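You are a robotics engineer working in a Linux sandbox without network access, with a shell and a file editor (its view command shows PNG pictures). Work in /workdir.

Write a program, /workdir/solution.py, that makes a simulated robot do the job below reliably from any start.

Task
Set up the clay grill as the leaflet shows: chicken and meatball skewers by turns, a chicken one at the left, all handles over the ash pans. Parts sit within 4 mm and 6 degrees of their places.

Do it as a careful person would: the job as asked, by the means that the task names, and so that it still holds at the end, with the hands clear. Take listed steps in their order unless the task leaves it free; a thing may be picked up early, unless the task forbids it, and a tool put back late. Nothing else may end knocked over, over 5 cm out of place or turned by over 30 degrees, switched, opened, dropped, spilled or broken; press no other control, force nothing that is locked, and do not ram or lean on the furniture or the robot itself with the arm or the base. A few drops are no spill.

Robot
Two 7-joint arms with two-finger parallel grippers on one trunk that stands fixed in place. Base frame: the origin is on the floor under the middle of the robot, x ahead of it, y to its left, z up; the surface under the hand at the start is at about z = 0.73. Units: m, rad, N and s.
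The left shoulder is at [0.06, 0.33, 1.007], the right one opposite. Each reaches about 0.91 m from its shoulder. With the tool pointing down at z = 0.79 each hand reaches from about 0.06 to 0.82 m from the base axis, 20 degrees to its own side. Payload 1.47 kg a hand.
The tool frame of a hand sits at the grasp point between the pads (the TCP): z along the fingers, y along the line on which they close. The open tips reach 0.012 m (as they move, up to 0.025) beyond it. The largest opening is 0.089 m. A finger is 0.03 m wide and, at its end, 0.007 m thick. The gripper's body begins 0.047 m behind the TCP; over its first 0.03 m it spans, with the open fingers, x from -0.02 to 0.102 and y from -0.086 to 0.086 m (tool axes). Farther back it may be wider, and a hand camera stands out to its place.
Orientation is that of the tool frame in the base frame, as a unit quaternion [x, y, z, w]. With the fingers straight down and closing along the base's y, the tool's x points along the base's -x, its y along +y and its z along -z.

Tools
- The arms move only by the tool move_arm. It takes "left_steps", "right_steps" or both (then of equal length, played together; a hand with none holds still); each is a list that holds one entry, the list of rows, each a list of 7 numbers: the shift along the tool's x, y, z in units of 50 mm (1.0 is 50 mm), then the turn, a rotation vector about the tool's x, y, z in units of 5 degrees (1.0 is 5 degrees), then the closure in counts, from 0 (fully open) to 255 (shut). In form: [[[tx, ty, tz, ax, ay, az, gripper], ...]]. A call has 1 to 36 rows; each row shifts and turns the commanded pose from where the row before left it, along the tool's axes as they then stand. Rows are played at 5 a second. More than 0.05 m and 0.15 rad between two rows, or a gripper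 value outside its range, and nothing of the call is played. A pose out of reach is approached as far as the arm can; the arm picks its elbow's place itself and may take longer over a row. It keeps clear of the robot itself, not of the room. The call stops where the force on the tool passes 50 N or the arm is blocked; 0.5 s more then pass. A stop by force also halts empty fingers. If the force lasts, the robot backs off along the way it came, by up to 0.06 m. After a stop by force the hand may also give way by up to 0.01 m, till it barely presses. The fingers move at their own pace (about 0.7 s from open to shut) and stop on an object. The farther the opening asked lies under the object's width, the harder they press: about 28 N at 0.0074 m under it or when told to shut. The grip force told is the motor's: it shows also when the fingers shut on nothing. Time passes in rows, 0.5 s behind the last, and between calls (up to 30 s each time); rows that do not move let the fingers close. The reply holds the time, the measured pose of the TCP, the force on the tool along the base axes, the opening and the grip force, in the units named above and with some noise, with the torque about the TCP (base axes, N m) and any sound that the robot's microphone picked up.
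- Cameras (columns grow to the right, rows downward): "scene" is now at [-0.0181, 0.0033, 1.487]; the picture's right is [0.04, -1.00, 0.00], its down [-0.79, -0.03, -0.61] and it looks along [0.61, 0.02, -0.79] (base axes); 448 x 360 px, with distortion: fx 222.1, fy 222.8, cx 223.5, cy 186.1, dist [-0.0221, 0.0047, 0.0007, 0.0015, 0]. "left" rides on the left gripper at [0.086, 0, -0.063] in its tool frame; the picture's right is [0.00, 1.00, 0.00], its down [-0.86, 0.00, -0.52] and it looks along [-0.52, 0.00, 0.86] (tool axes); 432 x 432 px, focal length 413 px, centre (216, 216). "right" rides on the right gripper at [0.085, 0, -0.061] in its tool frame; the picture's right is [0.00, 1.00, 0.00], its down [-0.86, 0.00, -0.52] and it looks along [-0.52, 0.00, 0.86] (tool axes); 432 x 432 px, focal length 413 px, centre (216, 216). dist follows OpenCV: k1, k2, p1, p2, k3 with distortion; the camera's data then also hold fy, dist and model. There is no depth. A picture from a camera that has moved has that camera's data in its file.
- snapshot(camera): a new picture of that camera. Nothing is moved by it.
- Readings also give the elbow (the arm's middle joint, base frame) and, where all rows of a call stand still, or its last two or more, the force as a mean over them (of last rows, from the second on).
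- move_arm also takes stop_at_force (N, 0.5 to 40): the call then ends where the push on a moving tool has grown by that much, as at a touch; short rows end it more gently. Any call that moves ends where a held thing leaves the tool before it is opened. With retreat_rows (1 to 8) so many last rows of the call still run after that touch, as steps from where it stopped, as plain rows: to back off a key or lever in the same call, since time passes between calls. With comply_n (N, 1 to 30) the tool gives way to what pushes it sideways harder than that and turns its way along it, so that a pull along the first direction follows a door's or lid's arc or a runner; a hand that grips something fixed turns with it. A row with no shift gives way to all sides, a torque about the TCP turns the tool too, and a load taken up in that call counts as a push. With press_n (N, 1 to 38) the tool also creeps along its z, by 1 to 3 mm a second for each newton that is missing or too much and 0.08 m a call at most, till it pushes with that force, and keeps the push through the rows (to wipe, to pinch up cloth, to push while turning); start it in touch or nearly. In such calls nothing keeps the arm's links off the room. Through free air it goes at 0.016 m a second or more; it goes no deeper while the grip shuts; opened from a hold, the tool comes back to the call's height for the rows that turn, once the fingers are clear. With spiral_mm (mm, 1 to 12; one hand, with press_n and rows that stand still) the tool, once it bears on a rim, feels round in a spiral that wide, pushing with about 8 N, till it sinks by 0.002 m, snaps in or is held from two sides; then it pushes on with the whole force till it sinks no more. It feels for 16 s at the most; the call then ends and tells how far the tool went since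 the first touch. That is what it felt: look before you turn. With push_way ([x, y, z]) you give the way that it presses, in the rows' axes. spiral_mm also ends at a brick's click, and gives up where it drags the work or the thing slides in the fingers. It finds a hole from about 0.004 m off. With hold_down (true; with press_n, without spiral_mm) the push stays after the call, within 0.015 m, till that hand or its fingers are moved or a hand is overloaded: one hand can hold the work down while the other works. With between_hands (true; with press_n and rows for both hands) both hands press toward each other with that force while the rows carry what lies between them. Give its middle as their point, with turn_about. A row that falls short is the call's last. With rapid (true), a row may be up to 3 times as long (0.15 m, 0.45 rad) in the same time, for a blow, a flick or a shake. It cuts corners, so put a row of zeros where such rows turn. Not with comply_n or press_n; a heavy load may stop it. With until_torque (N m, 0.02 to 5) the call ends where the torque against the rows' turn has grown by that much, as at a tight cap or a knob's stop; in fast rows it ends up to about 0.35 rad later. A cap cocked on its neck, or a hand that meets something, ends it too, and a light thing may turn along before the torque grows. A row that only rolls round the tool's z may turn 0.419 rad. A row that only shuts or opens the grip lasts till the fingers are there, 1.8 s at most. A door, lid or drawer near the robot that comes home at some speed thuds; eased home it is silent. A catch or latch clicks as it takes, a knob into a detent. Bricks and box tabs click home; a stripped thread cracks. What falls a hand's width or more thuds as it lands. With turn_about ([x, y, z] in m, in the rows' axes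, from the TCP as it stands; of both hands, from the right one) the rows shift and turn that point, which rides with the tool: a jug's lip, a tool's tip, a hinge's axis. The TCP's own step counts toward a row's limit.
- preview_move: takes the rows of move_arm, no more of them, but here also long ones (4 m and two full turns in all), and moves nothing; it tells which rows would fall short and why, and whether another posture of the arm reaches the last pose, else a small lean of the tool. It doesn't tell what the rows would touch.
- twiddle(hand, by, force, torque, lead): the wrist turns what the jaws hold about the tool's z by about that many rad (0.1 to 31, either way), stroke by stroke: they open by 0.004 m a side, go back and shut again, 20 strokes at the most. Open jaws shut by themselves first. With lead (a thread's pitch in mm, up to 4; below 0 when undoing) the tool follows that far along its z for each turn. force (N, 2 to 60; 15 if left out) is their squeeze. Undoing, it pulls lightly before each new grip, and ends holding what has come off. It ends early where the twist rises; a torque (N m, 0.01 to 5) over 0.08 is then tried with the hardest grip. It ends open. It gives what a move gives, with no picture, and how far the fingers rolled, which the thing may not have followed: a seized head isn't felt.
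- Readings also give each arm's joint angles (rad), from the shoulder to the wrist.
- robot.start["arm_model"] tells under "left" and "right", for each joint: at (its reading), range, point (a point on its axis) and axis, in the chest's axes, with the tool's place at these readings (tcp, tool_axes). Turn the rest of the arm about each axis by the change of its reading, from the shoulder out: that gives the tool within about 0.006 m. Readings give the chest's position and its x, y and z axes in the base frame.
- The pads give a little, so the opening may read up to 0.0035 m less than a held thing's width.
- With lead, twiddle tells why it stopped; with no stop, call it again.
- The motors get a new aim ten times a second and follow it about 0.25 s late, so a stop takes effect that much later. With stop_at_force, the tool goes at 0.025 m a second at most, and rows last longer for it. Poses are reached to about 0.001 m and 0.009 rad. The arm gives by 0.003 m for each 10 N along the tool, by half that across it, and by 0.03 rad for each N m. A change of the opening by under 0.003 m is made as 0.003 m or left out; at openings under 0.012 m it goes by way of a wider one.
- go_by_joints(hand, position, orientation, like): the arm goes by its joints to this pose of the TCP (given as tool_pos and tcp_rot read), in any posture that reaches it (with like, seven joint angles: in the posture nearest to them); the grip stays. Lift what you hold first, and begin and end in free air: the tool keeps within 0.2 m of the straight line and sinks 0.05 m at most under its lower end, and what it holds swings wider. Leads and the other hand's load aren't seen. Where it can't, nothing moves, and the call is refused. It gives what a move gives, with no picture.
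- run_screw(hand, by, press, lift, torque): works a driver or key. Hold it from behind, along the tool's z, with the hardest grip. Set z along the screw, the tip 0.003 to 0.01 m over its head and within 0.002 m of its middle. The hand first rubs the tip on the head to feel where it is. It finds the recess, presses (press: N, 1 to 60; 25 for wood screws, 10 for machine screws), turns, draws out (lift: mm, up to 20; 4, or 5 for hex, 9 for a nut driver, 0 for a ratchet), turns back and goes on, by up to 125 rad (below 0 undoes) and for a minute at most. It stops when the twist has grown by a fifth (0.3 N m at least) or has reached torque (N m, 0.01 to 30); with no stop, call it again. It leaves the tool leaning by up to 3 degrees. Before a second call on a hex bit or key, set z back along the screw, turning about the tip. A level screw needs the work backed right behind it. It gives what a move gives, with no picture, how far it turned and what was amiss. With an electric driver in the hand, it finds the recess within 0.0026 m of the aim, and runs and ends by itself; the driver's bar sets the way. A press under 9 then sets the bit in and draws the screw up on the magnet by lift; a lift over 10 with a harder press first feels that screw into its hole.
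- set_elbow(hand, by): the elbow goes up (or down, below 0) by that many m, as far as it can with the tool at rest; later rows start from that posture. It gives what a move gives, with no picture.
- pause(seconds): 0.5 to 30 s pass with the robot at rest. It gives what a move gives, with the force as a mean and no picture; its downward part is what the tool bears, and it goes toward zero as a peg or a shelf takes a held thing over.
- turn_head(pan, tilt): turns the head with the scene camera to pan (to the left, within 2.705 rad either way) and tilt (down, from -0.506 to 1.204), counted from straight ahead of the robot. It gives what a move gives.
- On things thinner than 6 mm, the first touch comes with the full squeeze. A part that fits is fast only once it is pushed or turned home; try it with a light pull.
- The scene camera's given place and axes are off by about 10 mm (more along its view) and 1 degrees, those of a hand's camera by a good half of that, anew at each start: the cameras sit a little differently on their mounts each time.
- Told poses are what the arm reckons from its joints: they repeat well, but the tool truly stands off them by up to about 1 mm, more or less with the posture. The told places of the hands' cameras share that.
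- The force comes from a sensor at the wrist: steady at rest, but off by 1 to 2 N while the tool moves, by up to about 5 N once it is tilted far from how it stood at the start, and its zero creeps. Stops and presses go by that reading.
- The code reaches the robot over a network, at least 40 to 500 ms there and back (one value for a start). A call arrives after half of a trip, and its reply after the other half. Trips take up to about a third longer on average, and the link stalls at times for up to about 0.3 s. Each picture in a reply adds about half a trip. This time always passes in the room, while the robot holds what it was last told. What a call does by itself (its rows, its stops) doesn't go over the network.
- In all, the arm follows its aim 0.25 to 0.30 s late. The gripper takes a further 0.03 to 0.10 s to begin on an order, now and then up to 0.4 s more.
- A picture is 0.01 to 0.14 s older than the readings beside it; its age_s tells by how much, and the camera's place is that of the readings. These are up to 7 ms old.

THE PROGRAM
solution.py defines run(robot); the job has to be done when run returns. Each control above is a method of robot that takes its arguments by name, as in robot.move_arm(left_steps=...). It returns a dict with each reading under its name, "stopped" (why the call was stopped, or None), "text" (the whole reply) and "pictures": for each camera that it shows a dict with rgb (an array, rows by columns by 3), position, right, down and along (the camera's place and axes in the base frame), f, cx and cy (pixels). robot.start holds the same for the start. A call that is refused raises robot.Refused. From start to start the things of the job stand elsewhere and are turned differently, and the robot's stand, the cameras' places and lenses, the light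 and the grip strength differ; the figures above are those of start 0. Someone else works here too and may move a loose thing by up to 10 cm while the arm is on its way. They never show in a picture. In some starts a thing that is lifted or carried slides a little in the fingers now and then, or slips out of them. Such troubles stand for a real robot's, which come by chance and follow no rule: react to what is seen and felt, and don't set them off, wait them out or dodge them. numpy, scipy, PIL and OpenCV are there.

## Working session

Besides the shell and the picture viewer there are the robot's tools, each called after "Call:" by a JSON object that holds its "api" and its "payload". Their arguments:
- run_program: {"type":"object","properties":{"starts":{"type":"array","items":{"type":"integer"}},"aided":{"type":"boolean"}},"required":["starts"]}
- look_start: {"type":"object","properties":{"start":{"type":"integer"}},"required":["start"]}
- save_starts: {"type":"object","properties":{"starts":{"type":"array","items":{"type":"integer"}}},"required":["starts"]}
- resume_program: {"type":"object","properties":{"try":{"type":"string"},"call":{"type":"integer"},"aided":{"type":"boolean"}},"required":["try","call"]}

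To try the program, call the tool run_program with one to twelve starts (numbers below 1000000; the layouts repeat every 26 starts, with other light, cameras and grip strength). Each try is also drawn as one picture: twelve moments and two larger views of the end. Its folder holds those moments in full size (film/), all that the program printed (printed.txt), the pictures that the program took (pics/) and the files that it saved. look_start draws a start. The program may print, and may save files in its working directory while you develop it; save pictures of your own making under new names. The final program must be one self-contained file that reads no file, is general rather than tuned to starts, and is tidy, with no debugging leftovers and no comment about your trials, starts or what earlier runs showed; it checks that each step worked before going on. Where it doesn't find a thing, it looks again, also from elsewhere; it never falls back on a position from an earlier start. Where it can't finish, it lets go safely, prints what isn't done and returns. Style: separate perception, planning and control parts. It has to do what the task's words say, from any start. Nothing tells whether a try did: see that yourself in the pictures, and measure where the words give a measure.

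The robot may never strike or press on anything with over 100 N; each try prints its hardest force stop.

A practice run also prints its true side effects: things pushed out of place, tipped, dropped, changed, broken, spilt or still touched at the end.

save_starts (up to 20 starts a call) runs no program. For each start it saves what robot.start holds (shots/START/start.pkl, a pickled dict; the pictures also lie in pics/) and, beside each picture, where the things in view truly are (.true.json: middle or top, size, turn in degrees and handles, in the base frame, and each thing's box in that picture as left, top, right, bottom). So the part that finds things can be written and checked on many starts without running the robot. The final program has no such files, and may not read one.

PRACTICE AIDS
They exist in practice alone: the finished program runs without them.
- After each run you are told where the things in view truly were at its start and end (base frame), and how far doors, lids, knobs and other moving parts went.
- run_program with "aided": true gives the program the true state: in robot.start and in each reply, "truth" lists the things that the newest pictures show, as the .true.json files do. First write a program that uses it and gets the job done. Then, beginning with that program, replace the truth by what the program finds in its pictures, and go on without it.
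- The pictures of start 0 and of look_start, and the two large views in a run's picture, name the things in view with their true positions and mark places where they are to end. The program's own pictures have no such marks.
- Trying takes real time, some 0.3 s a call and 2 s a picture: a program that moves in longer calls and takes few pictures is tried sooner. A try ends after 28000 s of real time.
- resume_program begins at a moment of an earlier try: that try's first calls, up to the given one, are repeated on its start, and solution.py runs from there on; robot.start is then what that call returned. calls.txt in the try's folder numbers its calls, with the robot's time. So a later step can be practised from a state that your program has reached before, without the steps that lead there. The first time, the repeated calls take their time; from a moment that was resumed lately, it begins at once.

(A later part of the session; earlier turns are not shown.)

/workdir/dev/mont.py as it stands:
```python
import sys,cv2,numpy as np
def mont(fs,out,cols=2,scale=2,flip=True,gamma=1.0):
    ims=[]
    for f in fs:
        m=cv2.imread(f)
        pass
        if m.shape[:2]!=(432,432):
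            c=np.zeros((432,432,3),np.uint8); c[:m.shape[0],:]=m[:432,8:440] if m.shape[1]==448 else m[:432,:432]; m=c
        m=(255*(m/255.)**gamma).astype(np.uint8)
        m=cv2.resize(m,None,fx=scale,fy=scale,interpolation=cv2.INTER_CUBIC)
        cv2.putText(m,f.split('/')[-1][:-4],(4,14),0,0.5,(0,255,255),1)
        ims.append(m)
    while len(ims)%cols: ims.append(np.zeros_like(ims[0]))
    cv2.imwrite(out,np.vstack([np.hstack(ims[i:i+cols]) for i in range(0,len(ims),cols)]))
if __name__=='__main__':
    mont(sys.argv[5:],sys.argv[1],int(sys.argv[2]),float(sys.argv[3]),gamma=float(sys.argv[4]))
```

Call:
{"api": "run_program", "payload": {"starts": [0,1,3,5,6,8,10], "aided": true}}

```text
start 0: the program ran to its end; ended at 63 s after 38 calls; force stops 0; side effects: none; picture: runs/006_start0/film.png
truly, at the start (base frame, m): clay grill middle [0.624, 0.066, 0.787], turned -92.0 degrees; ash pan middle [0.572, 0.506, 0.742], turned -111.0 degrees; fire grate middle [0.763, 0.502, 0.74], turned -96.0 degrees; charcoal stick middle [0.754, 0.285, 0.744], turned -94.0 degrees; charcoal stick middle [0.782, 0.4, 0.744], turned -93.0 degrees; skewer rail middle [0.419, 0.172, 0.741], turned -107.0 degrees; ash pan middle [0.568, -0.422, 0.742], turned -95.0 degrees; fire grate middle [0.786, -0.372, 0.74], turned -77.0 degrees; charcoal stick middle [0.754, -0.199, 0.744], turned -63.0 degrees; charcoal stick middle [0.888, -0.212, 0.744], turned -105.0 degrees; skewer rail middle [0.478, -0.121, 0.741], turned -91.0 degrees; chicken skewer middle [0.614, 0.376, 0.748], turned -90.0 degrees; meatball skewer middle [0.605, -0.152, 0.748], turned -85.0 degrees; chicken skewer middle [0.614, 0.322, 0.748], turned -90.0 degrees; meatball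 skewer middle [0.61, -0.205, 0.748], turned -85.0 degrees; chicken skewer middle [0.614, 0.268, 0.748], turned -90.0 degrees
truly, at the end (base frame, m): clay grill middle [0.624, 0.066, 0.787], turned -92.0 degrees; ash pan middle [0.572, 0.506, 0.742], turned -111.0 degrees; fire grate middle [0.763, 0.502, 0.74], turned -96.0 degrees; charcoal stick middle [0.76, 0.21, 0.744], turned -108.0 degrees; charcoal stick middle [0.754, 0.285, 0.744], turned -94.0 degrees; charcoal stick middle [0.782, 0.4, 0.744], turned -93.0 degrees; skewer rail middle [0.419, 0.172, 0.741], turned -107.0 degrees; ash pan middle [0.568, -0.422, 0.742], turned -95.0 degrees; fire grate middle [0.786, -0.372, 0.74], turned -77.0 degrees; charcoal stick middle [0.754, -0.199, 0.744], turned -63.0 degrees; charcoal stick middle [0.888, -0.212, 0.744], turned -105.0 degrees; skewer rail middle [0.478, -0.121, 0.741], turned -91.0 degrees; chicken skewer middle [0.614, 0.376, 0.748], turned -90.0 degrees; meatball skewer middle [0.605, -0.152, 0.748], turned -85.0 degrees; chicken skewer middle [0.614, 0.322, 0.748], turned -90.0 degrees; meatball skewer middle [0.61, -0.205, 0.748], turned -85.0 degrees
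0.077, -0.456, 2.183, -0.792, 0.552, 1.155]
  mount left_c0 [ 86.    0.5 -63. ] [-0.5166 -0.0005  0.8562]
l [0.598 0.119 0.965] err [-0.   0.3  0.7] [-1. -1. -3.] None 23.3 [0.834, 0.201, -0.497, 1.908, 0.164, 0.799, 1.655]
  mount left_c1 [ 85.8  -0.1 -62.7] [-0.5154 -0.0002  0.857 ]
l [0.635 0.079 0.976] err [-0.9 -0.5 -0.8] [ 5.  3. -6.] None 26.4 [0.677, 0.391, -0.319, 1.585, 0.152, 0.984, 0.314]
  mount left_c2 [ 86.7   0.2 -62.9] [-0.5174 -0.0021  0.8558]
l [0.597 0.044 0.973] err [1.1 0.2 0.1] [ -0. -10.   6.] None 29.6 [0.579, 0.271, -0.096, 1.766, 0.01, 0.836, -0.908]
  mount left_c3 [ 86.6  -0.3 -63. ] [-0.5172  0.0016  0.8559]
l [0.548 0.045 1.003] err [ 0.   0.3 -0.5] [-0.  6.  4.] None 32.7 [0.752, 0.194, -0.209, 1.744, -0.054, 1.066, 0.576]
park 34.5 [0.147, -0.538, -0.335, 2.299, -0.171, 1.358, -0.105] None
r [ 0.459 -0.36   1.052] err [ 0.5 -0.1 -0. ] [-2.  1. -7.] None 36.2 [0.157, -0.684, -0.22, 2.588, -0.182, 0.686, 0.061]
  mount right_s0 [ 84.8   0.2 -60.2] [-0.5163 -0.0031  0.8564]
r [ 0.759 -0.36   1.052] err [-1.3 -0.5  0.8] [ 2. -3.  1.] None 39.3 [0.192, 0.387, -0.295, 1.52, 0.215, 0.71, -0.176]
  mount right_s1 [ 85.4   0.2 -60.2] [-0.5181 -0.0011  0.8553]
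r [ 0.749 -0.09   1.052] err [ 1.  -0.7 -0.6] [ 2. -3.  1.] None 42.4 [0.621, 0.546, -0.342, 1.293, -0.017, 0.813, 0.38]
  mount right_s2 [ 85.3   0.  -60. ] [-0.5177 -0.0015  0.8556]
r [ 0.459 -0.08   1.052] err [-0.4  1.5  0.3] [-7.  5.  2.] None 45.7 [0.911, -0.333, -0.202, 2.285, -0.565, 0.836, 1.014]
  mount right_s3 [ 85.1   0.  -60. ] [-0.516  -0.0027  0.8566]
r [0.552 0.066 1.023] err [ 0.5 -1.8  1.9] [ 6.  0. -4.] None 48.2 [0.908, 0.204, -0.129, 1.834, -0.724, 0.712, 1.264]
  mount right_c0 [ 85.1   0.1 -59.9] [-0.5168 -0.0007  0.8561]
r [0.6   0.082 0.975] err [-0.9  0.7 -1.3] [-0. -0.  5.] None 52.1 [0.531, 0.532, 0.169, 1.384, -0.119, 0.972, -0.681]
  mount right_c1 [ 84.6   1.2 -60.8] [-0.516  -0.0016  0.8565]
r [0.637 0.049 0.976] err [ 0.1  0.  -0.3] [-2.  1. -4.] None 55.2 [0.621, 0.628, -0.065, 1.199, 0.049, 1.11, 0.56]
  mount right_c2 [ 85.6   0.  -60.6] [-0.5171  0.0007  0.8558]
r [0.601 0.008 0.963] err [ 0.2 -0.   0.8] [-2. -2.  1.] None 58.3 [0.799, 0.394, -0.293, 1.63, 0.168, 0.874, 1.848]
  mount right_c3 [ 84.8  -0.8 -60.2] [-0.5188  0.0009  0.8549]
r [0.551 0.008 0.994] err [0.4 0.4 0.2] [ 0.  0. -2.] None 61.4 [0.728, 0.305, -0.106, 1.614, -0.08, 1.084, 0.665]
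park 63.2 [0.14, -0.539, -0.328, 2.3, -0.168, 1.356, -0.103] None
wall 101.14819574356079

start 1: the program ran to its end; ended at 59 s after 38 calls; force stops 0; side effects: none; picture: runs/006_start1/film.png
truly, at the start (base frame, m): clay grill middle [0.609, 0.04, 0.787], turned -94.0 degrees; ash pan middle [0.487, 0.495, 0.742], turned -99.0 degrees; fire grate middle [0.768, 0.505, 0.74], turned -67.0 degrees; charcoal stick middle [0.77, 0.313, 0.744], turned -99.0 degrees; charcoal stick middle [0.775, 0.371, 0.744], turned -84.0 degrees; skewer rail middle [0.382, 0.138, 0.741], turned -102.0 degrees; ash pan middle [0.503, -0.394, 0.742], turned -80.0 degrees; fire grate middle [0.808, -0.374, 0.74], turned -68.0 degrees; charcoal stick middle [0.765, -0.084, 0.744], turned -104.0 degrees; charcoal stick middle [0.842, -0.187, 0.744], turned -113.0 degrees; charcoal stick middle [0.767, -0.238, 0.744], turned -95.0 degrees; skewer rail middle [0.47, -0.009, 0.741], turned -99.0 degrees; chicken skewer middle [0.615, 0.379, 0.748], turned -87.0 degrees; meatball skewer middle [0.62, -0.168, 0.748], turned -86.0 degrees; chicken skewer middle [0.617, 0.326, 0.748], turned -87.0 degrees; meatball skewer middle [0.624, -0.222, 0.748], turned -86.0 degrees
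truly, at the end (base frame, m): clay grill middle [0.609, 0.04, 0.787], turned -94.0 degrees; ash pan middle [0.487, 0.495, 0.742], turned -99.0 degrees; fire grate middle [0.768, 0.505, 0.74], turned -67.0 degrees; charcoal stick middle [0.755, 0.183, 0.744], turned -86.0 degrees; charcoal stick middle [0.77, 0.313, 0.744], turned -99.0 degrees; charcoal stick middle [0.775, 0.371, 0.744], turned -84.0 degrees; skewer rail middle [0.382, 0.138, 0.741], turned -102.0 degrees; ash pan middle [0.503, -0.394, 0.742], turned -80.0 degrees; fire grate middle [0.808, -0.374, 0.74], turned -68.0 degrees; charcoal stick middle [0.765, -0.084, 0.744], turned -104.0 degrees; charcoal stick middle [0.842, -0.187, 0.744], turned -113.0 degrees; charcoal stick middle [0.767, -0.238, 0.744], turned -95.0 degrees; skewer rail middle [0.47, -0.009, 0.741], turned -99.0 degrees; chicken skewer middle [0.615, 0.379, 0.748], turned -87.0 degrees; meatball skewer middle [0.62, -0.168, 0.748], turned -86.0 degrees; chicken skewer middle [0.617, 0.326, 0.748], turned -87.0 degrees
12, -0.058, -0.367, 2.157, -0.789, 0.6, 1.21]
  mount left_c0 [ 84.5   0.  -61.8] [-0.5153  0.0003  0.8571]
l [0.583 0.095 0.965] err [0.7 0.1 0.4] [ 0. -4.  2.] None 21.2 [0.885, 0.192, -0.496, 1.92, 0.152, 0.792, 1.712]
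  mount left_c1 [ 86.2  -0.4 -61.8] [-0.516  -0.      0.8566]
l [0.62  0.054 0.976] err [-1.   0.7  0.1] [ 2.  3. -8.] None 24.2 [0.681, 0.372, -0.271, 1.604, 0.129, 0.976, 0.368]
  mount left_c2 [ 85.   -0.4 -62.2] [-0.5145 -0.0005  0.8575]
l [0.582 0.02  0.974] err [ 0.8 -0.2  0.3] [ 3. -1.  2.] None 27.2 [0.585, 0.272, -0.051, 1.759, -0.005, 0.848, -0.853]
  mount left_c3 [ 84.6   0.4 -62. ] [-0.5162 -0.0024  0.8565]
l [0.533 0.02  1.004] err [-0.9 -0.8 -0.2] [-6. -2.  3.] None 30.2 [0.763, 0.19, -0.159, 1.745, -0.075, 1.061, 0.646]
park 31.8 [0.141, -0.538, -0.33, 2.3, -0.166, 1.356, -0.106] None
r [ 0.459 -0.36   1.052] err [0.5 0.6 0.2] [-2.  7. -1.] None 33.4 [0.161, -0.682, -0.222, 2.583, -0.178, 0.693, 0.056]
  mount right_s0 [ 84.8   0.5 -63.5] [-0.5137 -0.0016  0.858 ]
r [ 0.759 -0.36   1.052] err [-0.6 -0.4  2.9] [ 2. -6.  1.] None 36.4 [0.194, 0.389, -0.298, 1.517, 0.216, 0.71, -0.175]
  mount right_s1 [ 85.4   0.3 -63.5] [-0.5145 -0.0006  0.8576]
r [ 0.749 -0.09   1.052] err [-0.6 -0.8 -2.8] [-3.  3.  3.] None 39.4 [0.625, 0.545, -0.344, 1.297, -0.021, 0.817, 0.38]
  mount right_s2 [ 85.4   0.6 -63.2] [-0.5147 -0.0003  0.8574]
r [ 0.459 -0.08   1.052] err [ 0.1  1.9 -0.2] [-1. -5. -4.] None 42.3 [0.911, -0.335, -0.201, 2.292, -0.576, 0.826, 1.033]
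  mount right_s3 [ 85.1   0.4 -63.5] [-0.5151 -0.0018  0.8571]
r [0.537 0.04  1.023] err [-0.4 -0.5  0.1] [1. 0. 4.] None 44.7 [0.899, 0.11, -0.131, 1.957, -0.757, 0.684, 1.274]
  mount right_c0 [ 85.3   0.4 -63.7] [-0.5153 -0.0003  0.857 ]
r [0.584 0.056 0.974] err [-0.4  0.8 -0.7] [ 2. -2. -8.] None 48.4 [0.588, 0.422, 0.066, 1.545, -0.054, 0.913, -0.719]
  mount right_c1 [ 85.8  -1.1 -63.2] [-0.5172  0.0033  0.8558]
r [0.622 0.023 0.976] err [0.4 0.1 0.5] [1. 5. 6.] None 51.4 [0.663, 0.518, -0.143, 1.374, 0.098, 1.052, 0.499]
  mount right_c2 [ 85.3   0.1 -63.1] [-0.5161  0.0009  0.8566]
r [ 0.585 -0.018  0.964] err [ 0.3 -0.1 -0.1] [ 4. -6.  3.] None 54.4 [0.848, 0.305, -0.356, 1.766, 0.169, 0.826, 1.817]
  mount right_c3 [ 86.7   1.3 -63.2] [-0.5166 -0.0014  0.8563]
r [ 0.536 -0.018  0.994] err [-0.2  0.2  0.3] [-6.  6.  1.] None 57.3 [0.784, 0.216, -0.183, 1.737, -0.072, 1.058, 0.639]
park 59.0 [0.141, -0.539, -0.328, 2.302, -0.168, 1.351, -0.103] None
wall 97.09525918960571

start 3: the program ran to its end; ended at 59 s after 38 calls; force stops 0; side effects: none; picture: runs/006_start3/film.png
truly, at the start (base frame, m): clay grill middle [0.622, 0.061, 0.787], turned -88.0 degrees; ash pan middle [0.622, 0.51, 0.742], turned -125.0 degrees; fire grate middle [0.883, 0.414, 0.74], turned -72.0 degrees; charcoal stick middle [0.761, 0.23, 0.744], turned -97.0 degrees; charcoal stick middle [0.738, 0.289, 0.744], turned -94.0 degrees; charcoal stick middle [0.756, 0.382, 0.744], turned -106.0 degrees; skewer rail middle [0.417, 0.188, 0.741], turned -94.0 degrees; ash pan middle [0.595, -0.424, 0.742], turned -83.0 degrees; fire grate middle [0.892, -0.255, 0.74], turned -70.0 degrees; charcoal stick middle [0.756, -0.073, 0.744], turned -117.0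 degrees; charcoal stick middle [0.76, -0.176, 0.744], turned -100.0 degrees; charcoal stick middle [0.756, -0.318, 0.744], turned -63.0 degrees; skewer rail middle [0.432, -0.123, 0.741], turned -70.0 degrees; chicken skewer middle [0.608, 0.376, 0.748], turned -94.0 degrees; meatball skewer middle [0.607, -0.163, 0.748], turned -93.0 degrees; chicken skewer middle [0.605, 0.322, 0.748], turned -94.0 degrees
truly, at the end (base frame, m): clay grill middle [0.622, 0.061, 0.787], turned -88.0 degrees; ash pan middle [0.622, 0.51, 0.742], turned -125.0 degrees; fire grate middle [0.883, 0.414, 0.74], turned -72.0 degrees; charcoal stick middle [0.761, 0.23, 0.744], turned -97.0 degrees; charcoal stick middle [0.738, 0.289, 0.744], turned -94.0 degrees; charcoal stick middle [0.756, 0.382, 0.744], turned -106.0 degrees; skewer rail middle [0.417, 0.188, 0.741], turned -94.0 degrees; ash pan middle [0.595, -0.424, 0.742], turned -83.0 degrees; fire grate middle [0.892, -0.255, 0.74], turned -70.0 degrees; charcoal stick middle [0.76, -0.176, 0.744], turned -100.0 degrees; charcoal stick middle [0.756, -0.318, 0.744], turned -63.0 degrees; skewer rail middle [0.432, -0.123, 0.741], turned -70.0 degrees; chicken skewer middle [0.608, 0.376, 0.748], turned -94.0 degrees; meatball skewer middle [0.607, -0.163, 0.748], turned -93.0 degrees; chicken skewer middle [0.605, 0.322, 0.748], turned -94.0 degrees; meatball skewer middle [0.605, -0.217, 0.748], turned -93.0 degrees
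0.065, -0.414, 2.171, -0.791, 0.564, 1.166]
  mount left_c0 [ 86.2  -1.2 -62.6] [-0.5163 -0.0006  0.8565]
l [0.596 0.114 0.965] err [0.6 0.1 0.6] [-3. -0. -0.] None 22.5 [0.869, 0.209, -0.527, 1.902, 0.178, 0.803, 1.655]
  mount left_c1 [ 86.7  -0.8 -62.5] [-0.5166  0.0026  0.8563]
l [0.633 0.074 0.976] err [-0.3  0.4 -1.2] [ 4. -1. -2.] None 25.6 [0.665, 0.386, -0.297, 1.592, 0.138, 0.972, 0.333]
  mount left_c2 [ 86.4  -0.5 -63. ] [-0.5157  0.0002  0.8568]
l [0.595 0.04  0.973] err [-0.5 -0.2  0.7] [-4. -1. -5.] None 28.7 [0.564, 0.272, -0.068, 1.759, 0.01, 0.846, -0.908]
  mount left_c3 [ 85.7  -0.6 -63. ] [-0.5184  0.0011  0.8552]
l [0.544 0.04  1.004] err [ 0.1 -0.3  0.4] [ 1.  2. 10.] None 31.9 [0.742, 0.19, -0.183, 1.744, -0.068, 1.066, 0.604]
park 33.7 [0.143, -0.541, -0.332, 2.302, -0.168, 1.354, -0.105] None
r [ 0.459 -0.36   1.052] err [ 0.1 -0.1 -0.1] [-0. -1. -6.] None 35.4 [0.164, -0.686, -0.229, 2.59, -0.187, 0.686, 0.065]
  mount right_s0 [ 85.3  -0.5 -63.2] [-0.5169 -0.0022  0.8561]
r [ 0.759 -0.36   1.052] err [ 0.5  1.1 -0.7] [1. 3. 4.] None 37.9 [0.197, 0.398, -0.302, 1.508, 0.22, 0.717, -0.18]
  mount right_s1 [ 85.6  -0.5 -64. ] [-0.5154 -0.0007  0.8569]
r [ 0.749 -0.09   1.052] err [ 1.3 -2.9  0.8] [-7.  1. -6.] None 40.0 [0.597, 0.545, -0.307, 1.281, -0.052, 0.829, 0.401]
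  mount right_s2 [ 84.   -4.2 -63. ] [-0.5178 -0.0018  0.8555]
r [ 0.459 -0.08   1.052] err [-1.   1.  -1.9] [ 3. -6.  3.] None 42.4 [0.935, -0.344, -0.225, 2.302, -0.588, 0.82, 1.037]
  mount right_s3 [ 85.4  -1.  -63. ] [-0.5179  0.0005  0.8555]
r [0.55  0.061 1.023] err [-0.3  0.6 -0.2] [-2.  8. -5.] None 44.1 [0.932, 0.197, -0.154, 1.847, -0.71, 0.714, 1.251]
  mount right_c0 [ 84.8  -0.6 -62.9] [-0.5167 -0.0022  0.8562]
r [0.598 0.077 0.975] err [ 1.  -0.6  0.8] [ 6. -6.  8.] None 47.3 [0.499, 0.511, 0.197, 1.417, -0.129, 0.955, -0.684]
  mount right_c1 [ 86.7  -0.9 -62.9] [-0.5152 -0.0006  0.8571]
r [0.635 0.044 0.976] err [-0.7  1.1  0.6] [ 1. -0.  0.] None 50.4 [0.634, 0.606, -0.086, 1.236, 0.063, 1.094, 0.546]
  mount right_c2 [ 85.9  -0.1 -62.5] [-0.5166 -0.0001  0.8563]
r [0.599 0.003 0.963] err [ 0.2 -0.3 -0.4] [-1.  2. -5.] None 53.5 [0.813, 0.384, -0.312, 1.651, 0.175, 0.869, 1.843]
  mount right_c3 [ 85.2   0.4 -63. ] [-0.5176  0.0006  0.8555]
r [0.549 0.002 0.993] err [-0.6 -0.3  0.1] [-4. -2. -0.] None 56.6 [0.745, 0.286, -0.127, 1.646, -0.079, 1.072, 0.658]
park 58.5 [0.145, -0.538, -0.33, 2.299, -0.169, 1.358, -0.105] None
wall 95.68242502212524

start 5: the program ran to its end; ended at 68 s after 38 calls; force stops 0; side effects: none; picture: runs/006_start5/film.png
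truly, at the start (base frame, m): clay grill middle [0.6, 0.062, 0.787], turned -89.0 degrees; ash pan middle [0.649, 0.499, 0.742], turned -88.0 degrees; fire grate middle [0.825, 0.478, 0.74], turned -101.0 degrees; charcoal stick middle [0.847, 0.286, 0.744], turned -62.0 degrees; charcoal stick middle [0.767, 0.274, 0.744], turned -60.0 degrees; skewer rail middle [0.428, 0.215, 0.741], turned -69.0 degrees; ash pan middle [0.476, -0.379, 0.742], turned -103.0 degrees; fire grate middle [0.769, -0.417, 0.74], turned -89.0 degrees; charcoal stick middle [0.728, -0.085, 0.744], turned -96.0 degrees; charcoal stick middle [0.765, -0.179, 0.744], turned -58.0 degrees; charcoal stick middle [0.754, -0.248, 0.744], turned -69.0 degrees; skewer rail middle [0.402, -0.083, 0.741], turned -75.0 degrees; chicken skewer middle [0.617, 0.375, 0.748], turned -88.0 degrees; meatball skewer middle [0.612, -0.152, 0.748], turned -88.0 degrees; chicken skewer middle [0.62, 0.321, 0.748], turned -88.0 degrees; meatball skewer middle [0.614, -0.206, 0.748], turned -88.0 degrees
truly, at the end (base frame, m): clay grill middle [0.6, 0.062, 0.787], turned -89.0 degrees; ash pan middle [0.649, 0.499, 0.742], turned -88.0 degrees; fire grate middle [0.825, 0.478, 0.74], turned -101.0 degrees; charcoal stick middle [0.729, 0.16, 0.744], turned -84.0 degrees; charcoal stick middle [0.847, 0.286, 0.744], turned -62.0 degrees; charcoal stick middle [0.767, 0.274, 0.744], turned -60.0 degrees; skewer rail middle [0.428, 0.215, 0.741], turned -69.0 degrees; ash pan middle [0.476, -0.379, 0.742], turned -103.0 degrees; fire grate middle [0.769, -0.417, 0.74], turned -89.0 degrees; charcoal stick middle [0.765, -0.179, 0.744], turned -58.0 degrees; charcoal stick middle [0.754, -0.248, 0.744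], turned -69.0 degrees; skewer rail middle [0.402, -0.083, 0.741], turned -75.0 degrees; chicken skewer middle [0.617, 0.375, 0.748], turned -88.0 degrees; meatball skewer middle [0.612, -0.152, 0.748], turned -88.0 degrees; chicken skewer middle [0.62, 0.321, 0.748], turned -88.0 degrees; meatball skewer middle [0.614, -0.206, 0.748], turned -88.0 degrees
.023, -0.129, -0.4, 2.227, -0.829, 0.597, 1.213]
  mount left_c0 [ 86.8   0.  -62.5] [-0.5166 -0.0009  0.8562]
l [0.574 0.116 0.965] err [0.9 0.4 0.5] [-1. -3. -3.] None 24.3 [0.852, 0.127, -0.48, 1.993, 0.115, 0.773, 1.703]
  mount left_c1 [ 86.    0.6 -63.6] [-0.5176  0.      0.8557]
l [0.611 0.075 0.976] err [-0.5 -0.2  0.6] [ 3. -1.  2.] None 28.1 [0.733, 0.316, -0.346, 1.691, 0.14, 0.946, 0.346]
  mount left_c2 [ 86.6   0.1 -62.8] [-0.5189 -0.0011  0.8549]
l [0.573 0.041 0.973] err [-0.3  0.9  0.2] [ 0.  2. -2.] None 31.8 [0.642, 0.209, -0.136, 1.845, 0.023, 0.831, -0.899]
  mount left_c3 [ 87.3  -1.2 -62.5] [-0.5175  0.0036  0.8557]
l [0.523 0.042 1.004] err [ 0.1 -0.4  0.3] [-2. -6. -0.] None 35.4 [0.784, 0.119, -0.201, 1.838, -0.086, 1.038, 0.623]
park 37.4 [0.145, -0.545, -0.33, 2.306, -0.175, 1.353, -0.103] None
r [ 0.459 -0.36   1.052] err [-0.2 -1.   0.7] [-1.  7. -4.] None 39.4 [0.145, -0.681, -0.211, 2.583, -0.166, 0.696, 0.047]
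  mount right_s0 [ 86.2  -0.9 -62.3] [-0.5175 -0.0013  0.8557]
r [ 0.759 -0.36   1.052] err [0.5 0.7 0.8] [ 1. -3.  4.] None 42.3 [0.176, 0.393, -0.276, 1.51, 0.208, 0.714, -0.175]
  mount right_s1 [ 85.9  -1.2 -62.8] [-0.5175 -0.0015  0.8557]
r [ 0.749 -0.09   1.052] err [ 0.6 -1.5  1.1] [ 1. -5. -4.] None 45.0 [0.618, 0.543, -0.335, 1.292, -0.03, 0.819, 0.391]
  mount right_s2 [ 86.2  -2.7 -62.5] [-0.5205 -0.0008  0.8539]
r [ 0.459 -0.08   1.052] err [-0.6  1.4  0.2] [ 2. -1.  1.] None 48.1 [0.953, -0.34, -0.241, 2.292, -0.586, 0.833, 1.033]
  mount right_s3 [ 86.5  -1.2 -61.9] [-0.5218 -0.0001  0.8531]
r [0.528 0.062 1.023] err [ 0.2 -0.1 -0.3] [-2.  7. -5.] None 50.4 [0.958, 0.152, -0.143, 1.901, -0.74, 0.731, 1.3]
  mount right_c0 [ 85.6  -1.3 -62.5] [-0.5174 -0.0022  0.8557]
r [0.576 0.077 0.975] err [-0.7  0.2  0.1] [-1. -3.  7.] None 54.2 [0.553, 0.443, 0.15, 1.515, -0.099, 0.925, -0.674]
  mount right_c1 [ 87.3   0.1 -62.8] [-0.5168  0.0007  0.8561]
r [0.614 0.044 0.976] err [ 0.2 -0.2 -0.6] [ 1. -1. -2.] None 58.0 [0.677, 0.531, -0.117, 1.36, 0.08, 1.045, 0.552]
  mount right_c2 [ 86.7  -1.  -62.4] [-0.519   0.0008  0.8548]
r [0.577 0.003 0.963] err [-0.3  0.3 -0.2] [ 1.  3. -1.] None 61.7 [0.857, 0.323, -0.328, 1.738, 0.162, 0.841, 1.862]
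  mount right_c3 [ 85.4  -0.8 -62.8] [-0.5167  0.0004  0.8562]
r [0.527 0.004 0.993] err [ 0.4 -0.3  0.3] [-2. -4.  4.] None 65.4 [0.796, 0.23, -0.154, 1.721, -0.086, 1.054, 0.681]
park 68.2 [0.148, -0.536, -0.33, 2.299, -0.169, 1.356, -0.105] None
wall 100.58436036109924

start 6: the program ran to its end; ended at 63 s after 38 calls; force stops 0; side effects: none; picture: runs/006_start6/film.png
truly, at the start (base frame, m): clay grill middle [0.65, 0.05, 0.787], turned -90.0 degrees; ash pan middle [0.571, 0.519, 0.742], turned -57.0 degrees; fire grate middle [0.78, 0.519, 0.74], turned -61.0 degrees; charcoal stick middle [0.767, 0.24, 0.744], turned -85.0 degrees; charcoal stick middle [0.761, 0.296, 0.744], turned -86.0 degrees; charcoal stick middle [0.761, 0.378, 0.744], turned -88.0 degrees; skewer rail middle [0.396, 0.089, 0.741], turned -68.0 degrees; ash pan middle [0.506, -0.406, 0.742], turned -67.0 degrees; fire grate middle [0.749, -0.43, 0.74], turned -83.0 degrees; charcoal stick middle [0.846, -0.102, 0.744], turned -93.0 degrees; charcoal stick middle [0.825, -0.166, 0.744], turned -118.0 degrees; charcoal stick middle [0.777, -0.289, 0.744], turned -98.0 degrees; skewer rail middle [0.479, -0.15, 0.741], turned -91.0 degrees; chicken skewer middle [0.617, 0.373, 0.748], turned -86.0 degrees; meatball skewer middle [0.627, -0.166, 0.748], turned -95.0 degrees; chicken skewer middle [0.621, 0.319, 0.748], turned -86.0 degrees
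truly, at the end (base frame, m): clay grill middle [0.65, 0.05, 0.787], turned -90.0 degrees; ash pan middle [0.571, 0.519, 0.742], turned -57.0 degrees; fire grate middle [0.78, 0.519, 0.74], turned -61.0 degrees; charcoal stick middle [0.767, 0.24, 0.744], turned -85.0 degrees; charcoal stick middle [0.761, 0.296, 0.744], turned -86.0 degrees; charcoal stick middle [0.761, 0.378, 0.744], turned -88.0 degrees; skewer rail middle [0.396, 0.089, 0.741], turned -68.0 degrees; ash pan middle [0.506, -0.406, 0.742], turned -67.0 degrees; fire grate middle [0.749, -0.43, 0.74], turned -83.0 degrees; charcoal stick middle [0.846, -0.102, 0.744], turned -93.0 degrees; charcoal stick middle [0.825, -0.166, 0.744], turned -118.0 degrees; charcoal stick middle [0.777, -0.289, 0.744], turned -98.0 degrees; skewer rail middle [0.479, -0.15, 0.741], turned -91.0 degrees; chicken skewer middle [0.617, 0.373, 0.748], turned -86.0 degrees; meatball skewer middle [0.627, -0.166, 0.748], turned -95.0 degrees; chicken skewer middle [0.621, 0.319, 0.748], turned -86.0 degrees
03, 0.033, -0.468, 2.079, -0.702, 0.532, 1.087]
  mount left_c0 [ 86.1   0.6 -62.9] [-0.513   0.0007  0.8583]
l [0.624 0.103 0.965] err [0.6 0.6 1.1] [-0. -4.  0.] None 23.1 [0.84, 0.314, -0.52, 1.773, 0.236, 0.84, 1.621]
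  mount left_c1 [ 85.7   0.4 -62.4] [-0.5172  0.0013  0.8559]
l [0.661 0.063 0.976] err [-0.1 -0.4 -0.2] [-0. -1. -2.] None 26.2 [0.611, 0.496, -0.257, 1.424, 0.152, 1.028, 0.332]
  mount left_c2 [ 86.6   0.3 -62.9] [-0.5149  0.0009  0.8572]
l [0.623 0.029 0.973] err [-0.3  0.8 -0.1] [-3. -7.  3.] None 29.4 [0.506, 0.37, -0.014, 1.625, -0.012, 0.88, -0.895]
  mount left_c3 [ 87.2  -0.1 -62.7] [-0.5175 -0.0002  0.8557]
l [0.572 0.029 1.003] err [ 0.8 -0.4  0.2] [4. 6. 2.] None 32.5 [0.763, 0.302, -0.236, 1.6, -0.023, 1.105, 0.553]
park 34.5 [0.141, -0.536, -0.328, 2.3, -0.168, 1.358, -0.106] None
r [ 0.459 -0.36   1.052] err [-0.2 -0.6  0.2] [-7. -3.  2.] None 36.2 [0.161, -0.689, -0.227, 2.594, -0.188, 0.682, 0.052]
  mount right_s0 [ 86.5   0.3 -62.1] [-0.5156 -0.0008  0.8569]
r [ 0.759 -0.36   1.052] err [-0.6 -1.7  2.2] [ 5. -5. -5.] None 39.5 [0.195, 0.391, -0.304, 1.515, 0.222, 0.714, -0.175]
  mount right_s1 [ 87.    0.3 -62.4] [-0.5168  0.      0.8562]
r [ 0.749 -0.09   1.052] err [-0.5  0.5 -2.1] [-1. -3.  4.] None 42.8 [0.599, 0.539, -0.302, 1.299, -0.054, 0.812, 0.401]
  mount right_s2 [ 87.2   0.1 -62.5] [-0.5161  0.0007  0.8565]
r [ 0.459 -0.08   1.052] err [ 0.2 -0.2  1. ] [-1. -1.  4.] None 45.1 [0.941, -0.342, -0.234, 2.292, -0.581, 0.833, 1.023]
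  mount right_s3 [ 86.8   0.1 -62.1] [-0.5177 -0.0001  0.8555]
r [0.578 0.05  1.023] err [ 1.2  0.4 -0.5] [ 1.  4. -8.] None 46.9 [0.918, 0.241, -0.202, 1.805, -0.674, 0.674, 1.189]
  mount right_c0 [ 85.5   0.6 -61.6] [-0.5158 -0.0003  0.8566]
r [0.625 0.067 0.974] err [-0.5  0.2  1. ] [-0.  4.  5.] None 50.9 [0.476, 0.583, 0.201, 1.3, -0.143, 1.011, -0.71]
  mount right_c1 [ 86.2   0.8 -62.8] [-0.5168  0.0015  0.8561]
r [0.663 0.034 0.976] err [-0.1  0.   0.4] [-5. -6. -5.] None 54.0 [0.569, 0.686, -0.04, 1.105, 0.028, 1.14, 0.534]
  mount right_c2 [ 86.7   0.2 -62.2] [-0.5166  0.0012  0.8562]
r [ 0.626 -0.007  0.964] err [ 0.3 -0.2 -1. ] [2. 2. 6.] None 57.2 [0.768, 0.45, -0.318, 1.557, 0.204, 0.901, 1.784]
  mount right_c3 [ 86.7  -0.7 -62.5] [-0.5173 -0.0013  0.8557]
r [ 0.576 -0.007  0.993] err [-0.2 -0.1  0.5] [ 4.  0. -4.] None 60.3 [0.695, 0.346, -0.126, 1.562, -0.058, 1.089, 0.606]
park 63.0 [0.143, -0.534, -0.325, 2.297, -0.169, 1.36, -0.099] None
wall 98.18520426750183

start 8: the program ran to its end; ended at 58 s after 38 calls; force stops 0; side effects: none; picture: runs/006_start8/film.png
truly, at the start (base frame, m): clay grill middle [0.604, 0.059, 0.787], turned -85.0 degrees; ash pan middle [0.579, 0.513, 0.742], turned -60.0 degrees; fire grate middle [0.869, 0.425, 0.74], turned -73.0 degrees; charcoal stick middle [0.835, 0.234, 0.744], turned -70.0 degrees; charcoal stick middle [0.744, 0.288, 0.744], turned -95.0 degrees; skewer rail middle [0.386, 0.098, 0.741], turned -71.0 degrees; ash pan middle [0.553, -0.403, 0.742], turned -123.0 degrees; fire grate middle [0.764, -0.386, 0.74], turned -80.0 degrees; charcoal stick middle [0.8, -0.03, 0.744], turned -63.0 degrees; charcoal stick middle [0.8, -0.212, 0.744], turned -103.0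 degrees; charcoal stick middle [0.767, -0.268, 0.744], turned -91.0 degrees; skewer rail middle [0.47, -0.129, 0.741], turned -90.0 degrees; chicken skewer middle [0.603, 0.385, 0.748], turned -92.0 degrees; meatball skewer middle [0.627, -0.155, 0.748], turned -90.0 degrees; chicken skewer middle [0.601, 0.331, 0.748], turned -92.0 degrees; meatball skewer middle [0.627, -0.209, 0.748], turned -90.0 degrees
truly, at the end (base frame, m): clay grill middle [0.604, 0.059, 0.787], turned -85.0 degrees; ash pan middle [0.579, 0.513, 0.742], turned -60.0 degrees; fire grate middle [0.869, 0.425, 0.74], turned -73.0 degrees; charcoal stick middle [0.741, 0.181, 0.744], turned -103.0 degrees; charcoal stick middle [0.835, 0.234, 0.744], turned -70.0 degrees; charcoal stick middle [0.744, 0.288, 0.744], turned -95.0 degrees; skewer rail middle [0.386, 0.098, 0.741], turned -71.0 degrees; ash pan middle [0.553, -0.403, 0.742], turned -123.0 degrees; fire grate middle [0.764, -0.386, 0.74], turned -80.0 degrees; charcoal stick middle [0.8, -0.03, 0.744], turned -63.0 degrees; charcoal stick middle [0.8, -0.212, 0.744], turned -103.0 degrees; charcoal stick middle [0.767, -0.268, 0.744], turned -91.0 degrees; skewer rail middle [0.47, -0.129, 0.741], turned -90.0 degrees; chicken skewer middle [0.603, 0.385, 0.748], turned -92.0 degrees; meatball skewer middle [0.627, -0.155, 0.748], turned -90.0 degrees; chicken skewer middle [0.601, 0.331, 0.748], turned -92.0 degrees
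, -0.117, -0.403, 2.215, -0.827, 0.588, 1.208]
  mount left_c0 [ 84.5  -0.9 -62.4] [-0.5184  0.0025  0.8552]
l [0.578 0.113 0.965] err [-0.3  0.2 -0.8] [-5. -2.  7.] None 21.3 [0.846, 0.143, -0.475, 1.979, 0.124, 0.773, 1.709]
  mount left_c1 [ 87.2  -0.6 -62.9] [-0.518  -0.0018  0.8553]
l [0.615 0.073 0.976] err [ 0.3 -0.6 -0.2] [  4.   3. -12.] None 24.3 [0.717, 0.337, -0.332, 1.66, 0.143, 0.96, 0.333]
  mount left_c2 [ 85.2  -0.7 -62.9] [-0.5175  0.0015  0.8557]
l [0.577 0.038 0.973] err [-0.7 -0.6 -0.2] [ 0. -0.  4.] None 27.4 [0.632, 0.225, -0.122, 1.826, 0.016, 0.831, -0.883]
  mount left_c3 [ 85.5  -0.2 -63.1] [-0.517  -0.0002  0.856 ]
l [0.526 0.038 1.003] err [ 0.8 -0.1  0.2] [-6. -2.  1.] None 30.4 [0.782, 0.14, -0.199, 1.813, -0.077, 1.042, 0.621]
park 32.2 [0.148, -0.539, -0.333, 2.3, -0.171, 1.358, -0.106] None
r [ 0.459 -0.36   1.052] err [-0.6 -0.4  0.4] [-1. -5. -4.] None 33.8 [0.157, -0.689, -0.222, 2.594, -0.183, 0.682, 0.061]
  mount right_s0 [ 85.    0.1 -63.3] [-0.5181  0.      0.8553]
r [ 0.759 -0.36   1.052] err [ 1.7 -0.3  0.8] [1. 5. 2.] None 36.0 [0.192, 0.403, -0.298, 1.496, 0.22, 0.726, -0.178]
  mount right_s1 [ 83.8  -0.  -62.3] [-0.5176  0.0001  0.8556]
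r [ 0.749 -0.09   1.052] err [-0.7 -1.1 -0.8] [ 3. -5. -3.] None 39.1 [0.597, 0.534, -0.304, 1.304, -0.056, 0.808, 0.408]
  mount right_s2 [ 85.2  -0.1 -64. ] [-0.5177  0.0006  0.8556]
r [ 0.459 -0.08   1.052] err [-0.  -0.9 -0.8] [-4. -6. -1.] None 41.3 [0.941, -0.344, -0.232, 2.297, -0.593, 0.831, 1.037]
  mount right_s3 [ 84.8   0.3 -63.8] [-0.5175 -0.0007  0.8557]
r [0.532 0.059 1.023] err [-0.2  1.9  1.3] [-2.  8. -1.] None 43.7 [0.948, 0.154, -0.14, 1.894, -0.733, 0.728, 1.283]
  mount right_c0 [ 85.   -0.2 -63.7] [-0.5177  0.0014  0.8555]
r [0.58  0.075 0.975] err [ 0.  -0.3 -0.7] [4. 1. 2.] None 46.7 [0.538, 0.452, 0.157, 1.504, -0.096, 0.927, -0.679]
  mount right_c1 [ 86.1  -1.4 -63.7] [-0.5174  0.0006  0.8558]
r [0.617 0.041 0.976] err [-0.   0.4 -1.1] [ 0. -4.  2.] None 50.5 [0.668, 0.534, -0.112, 1.354, 0.072, 1.044, 0.548]
  mount right_c2 [ 84.5  -0.  -63.2] [-0.5178  0.0013  0.8555]
r [0.581 0.    0.963] err [0.1 0.2 0.7] [-6.  4. -2.] None 53.5 [0.846, 0.33, -0.326, 1.724, 0.161, 0.852, 1.859]
  mount right_c3 [ 86.1   1.5 -62.8] [-0.5183  0.0005  0.8552]
r [0.531 0.001 0.994] err [-0.2 -0.7  0. ] [ 4. -2.  2.] None 56.5 [0.782, 0.232, -0.15, 1.719, -0.079, 1.052, 0.67]
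park 58.2 [0.143, -0.539, -0.33, 2.302, -0.169, 1.353, -0.106] None
wall 91.68633723258972

start 10: the program ran to its end; ended at 76 s after 38 calls; force stops 0; side effects: none; picture: runs/006_start10/film.png
truly, at the start (base frame, m): clay grill middle [0.63, 0.051, 0.787], turned -90.0 degrees; ash pan middle [0.656, 0.522, 0.742], turned -84.0 degrees; fire grate middle [0.826, 0.465, 0.74], turned -83.0 degrees; charcoal stick middle [0.756, 0.306, 0.744], turned -98.0 degrees; charcoal stick middle [0.769, 0.362, 0.744], turned -98.0 degrees; skewer rail middle [0.402, 0.168, 0.741], turned -78.0 degrees; ash pan middle [0.539, -0.413, 0.742], turned -116.0 degrees; fire grate middle [0.81, -0.408, 0.74], turned -68.0 degrees; charcoal stick middle [0.798, -0.141, 0.744], turned -60.0 degrees; charcoal stick middle [0.896, -0.122, 0.744], turned -92.0 degrees; charcoal stick middle [0.77, -0.266, 0.744], turned -104.0 degrees; skewer rail middle [0.523, -0.095, 0.741], turned -91.0 degrees; chicken skewer middle [0.61, 0.384, 0.748], turned -86.0 degrees; meatball skewer middle [0.632, -0.178, 0.748], turned -91.0 degrees; chicken skewer middle [0.614, 0.33, 0.748], turned -86.0 degrees; meatball skewer middle [0.631, -0.232, 0.748], turned -91.0 degrees
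truly, at the end (base frame, m): clay grill middle [0.63, 0.051, 0.787], turned -90.0 degrees; ash pan middle [0.656, 0.522, 0.742], turned -84.0 degrees; fire grate middle [0.826, 0.465, 0.74], turned -83.0 degrees; charcoal stick middle [0.75, 0.19, 0.744], turned -93.0 degrees; charcoal stick middle [0.756, 0.306, 0.744], turned -98.0 degrees; charcoal stick middle [0.769, 0.362, 0.744], turned -98.0 degrees; skewer rail middle [0.402, 0.168, 0.741], turned -78.0 degrees; ash pan middle [0.539, -0.413, 0.742], turned -116.0 degrees; fire grate middle [0.81, -0.408, 0.74], turned -68.0 degrees; charcoal stick middle [0.798, -0.141, 0.744], turned -60.0 degrees; charcoal stick middle [0.896, -0.122, 0.744], turned -92.0 degrees; charcoal stick middle [0.77, -0.266, 0.744], turned -104.0 degrees; skewer rail middle [0.523, -0.095, 0.741], turned -91.0 degrees; chicken skewer middle [0.61, 0.384, 0.748], turned -86.0 degrees; meatball skewer middle [0.632, -0.178, 0.748], turned -91.0 degrees; chicken skewer middle [0.614, 0.33, 0.748], turned -86.0 degrees
023, -0.422, 2.124, -0.74, 0.567, 1.129]
  mount left_c0 [ 85.8   0.2 -63.8] [-0.5157  0.0023  0.8567]
l [0.604 0.105 0.965] err [-0.  -0.2  0.3] [-4. -4. -0.] None 26.6 [0.871, 0.246, -0.525, 1.859, 0.201, 0.812, 1.651]
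  mount left_c1 [ 86.1  -0.3 -63.3] [-0.5178 -0.0007  0.8556]
l [0.641 0.064 0.976] err [-0.2 -0.2 -0.3] [ 3. -6.  5.] None 31.1 [0.656, 0.424, -0.281, 1.532, 0.14, 0.99, 0.351]
  mount left_c2 [ 85.5   0.4 -63. ] [-0.5171 -0.0001  0.8558]
l [0.603 0.03  0.973] err [ 0.2  0.2 -0.5] [ 6.  8. -3.] None 34.9 [0.546, 0.319, -0.042, 1.691, 0.0, 0.88, -0.892]
  mount left_c3 [ 86.3   0.4 -63.3] [-0.5154  0.0022  0.857 ]
l [0.553 0.03  1.003] err [-0.1  0.   0. ] [-4. -2.  4.] None 38.7 [0.803, 0.232, -0.251, 1.7, -0.037, 1.065, 0.583]
park 40.8 [0.145, -0.541, -0.333, 2.302, -0.168, 1.354, -0.11] None
r [ 0.459 -0.36   1.052] err [ 0.3 -1.5 -0. ] [-0.  5. -6.] None 42.8 [0.155, -0.682, -0.223, 2.587, -0.178, 0.689, 0.054]
  mount right_s0 [ 85.6   0.7 -63.1] [-0.5141  0.0004  0.8577]
r [ 0.759 -0.36   1.052] err [-1.1  0.9  2.7] [ 1. -7. -2.] None 46.6 [0.194, 0.386, -0.293, 1.522, 0.204, 0.705, -0.164]
  mount right_s1 [ 85.8   1.  -62.9] [-0.5171  0.0024  0.8559]
r [ 0.749 -0.09   1.052] err [ 0.9 -2.6 -0.8] [-1.  1.  2.] None 50.2 [0.614, 0.545, -0.333, 1.292, -0.021, 0.817, 0.377]
  mount right_s2 [ 85.8   0.7 -62.8] [-0.5168  0.0002  0.8561]
r [ 0.459 -0.08   1.052] err [-0.1  1.6 -0.4] [1. 1. 4.] None 54.0 [0.901, -0.333, -0.194, 2.29, -0.564, 0.824, 1.014]
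  mount right_s3 [ 85.8  -0.2 -62.6] [-0.5166  0.0026  0.8562]
r [0.558 0.051 1.023] err [ 0.5 -1.   0.9] [ 1.  2. -2.] None 57.2 [0.885, 0.187, -0.134, 1.862, -0.723, 0.688, 1.239]
  mount right_c0 [ 85.6   0.9 -63. ] [-0.517 -0.     0.856]
r [0.605 0.068 0.974] err [-0.5  0.2 -1.2] [ 1. -3. -4.] None 61.9 [0.517, 0.513, 0.157, 1.415, -0.113, 0.956, -0.698]
  mount right_c1 [ 85.4  -0.1 -63.4] [-0.5173  0.0013  0.8558]
r [0.643 0.034 0.976] err [-0.2  1.1  0.5] [-4. -0.  2.] None 65.7 [0.607, 0.616, -0.073, 1.218, 0.052, 1.101, 0.532]
  mount right_c2 [ 86.2   0.9 -63.1] [-0.517   0.0033  0.8559]
r [ 0.606 -0.007  0.964] err [ 0.  -1.3 -0.3] [3. 1. 2.] None 69.6 [0.778, 0.386, -0.298, 1.648, 0.176, 0.869, 1.815]
  mount right_c3 [ 87.    0.3 -63.4] [-0.5171  0.001   0.8559]
r [ 0.556 -0.008  0.993] err [ 0.6  0.4 -0.3] [ 0. -2.  0.] None 73.3 [0.709, 0.288, -0.115, 1.642, -0.077, 1.066, 0.634]
park 76.2 [0.147, -0.534, -0.328, 2.297, -0.168, 1.356, -0.101] None
wall 116.25728726387024
```

```bash
cd /workdir
python3 dev/mont.py tmp/a.png 4 1 1 runs/006_start8/v_left_s{1,2}.png runs/006_start8/v_right_s{2,1}.png runs/006_start8/v_left_s{0,3}.png runs/006_start8/v_right_s{3,0}.png runs/006_start8/v_right_c{0,1,2,3}.png
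```

```text
(no output)
```

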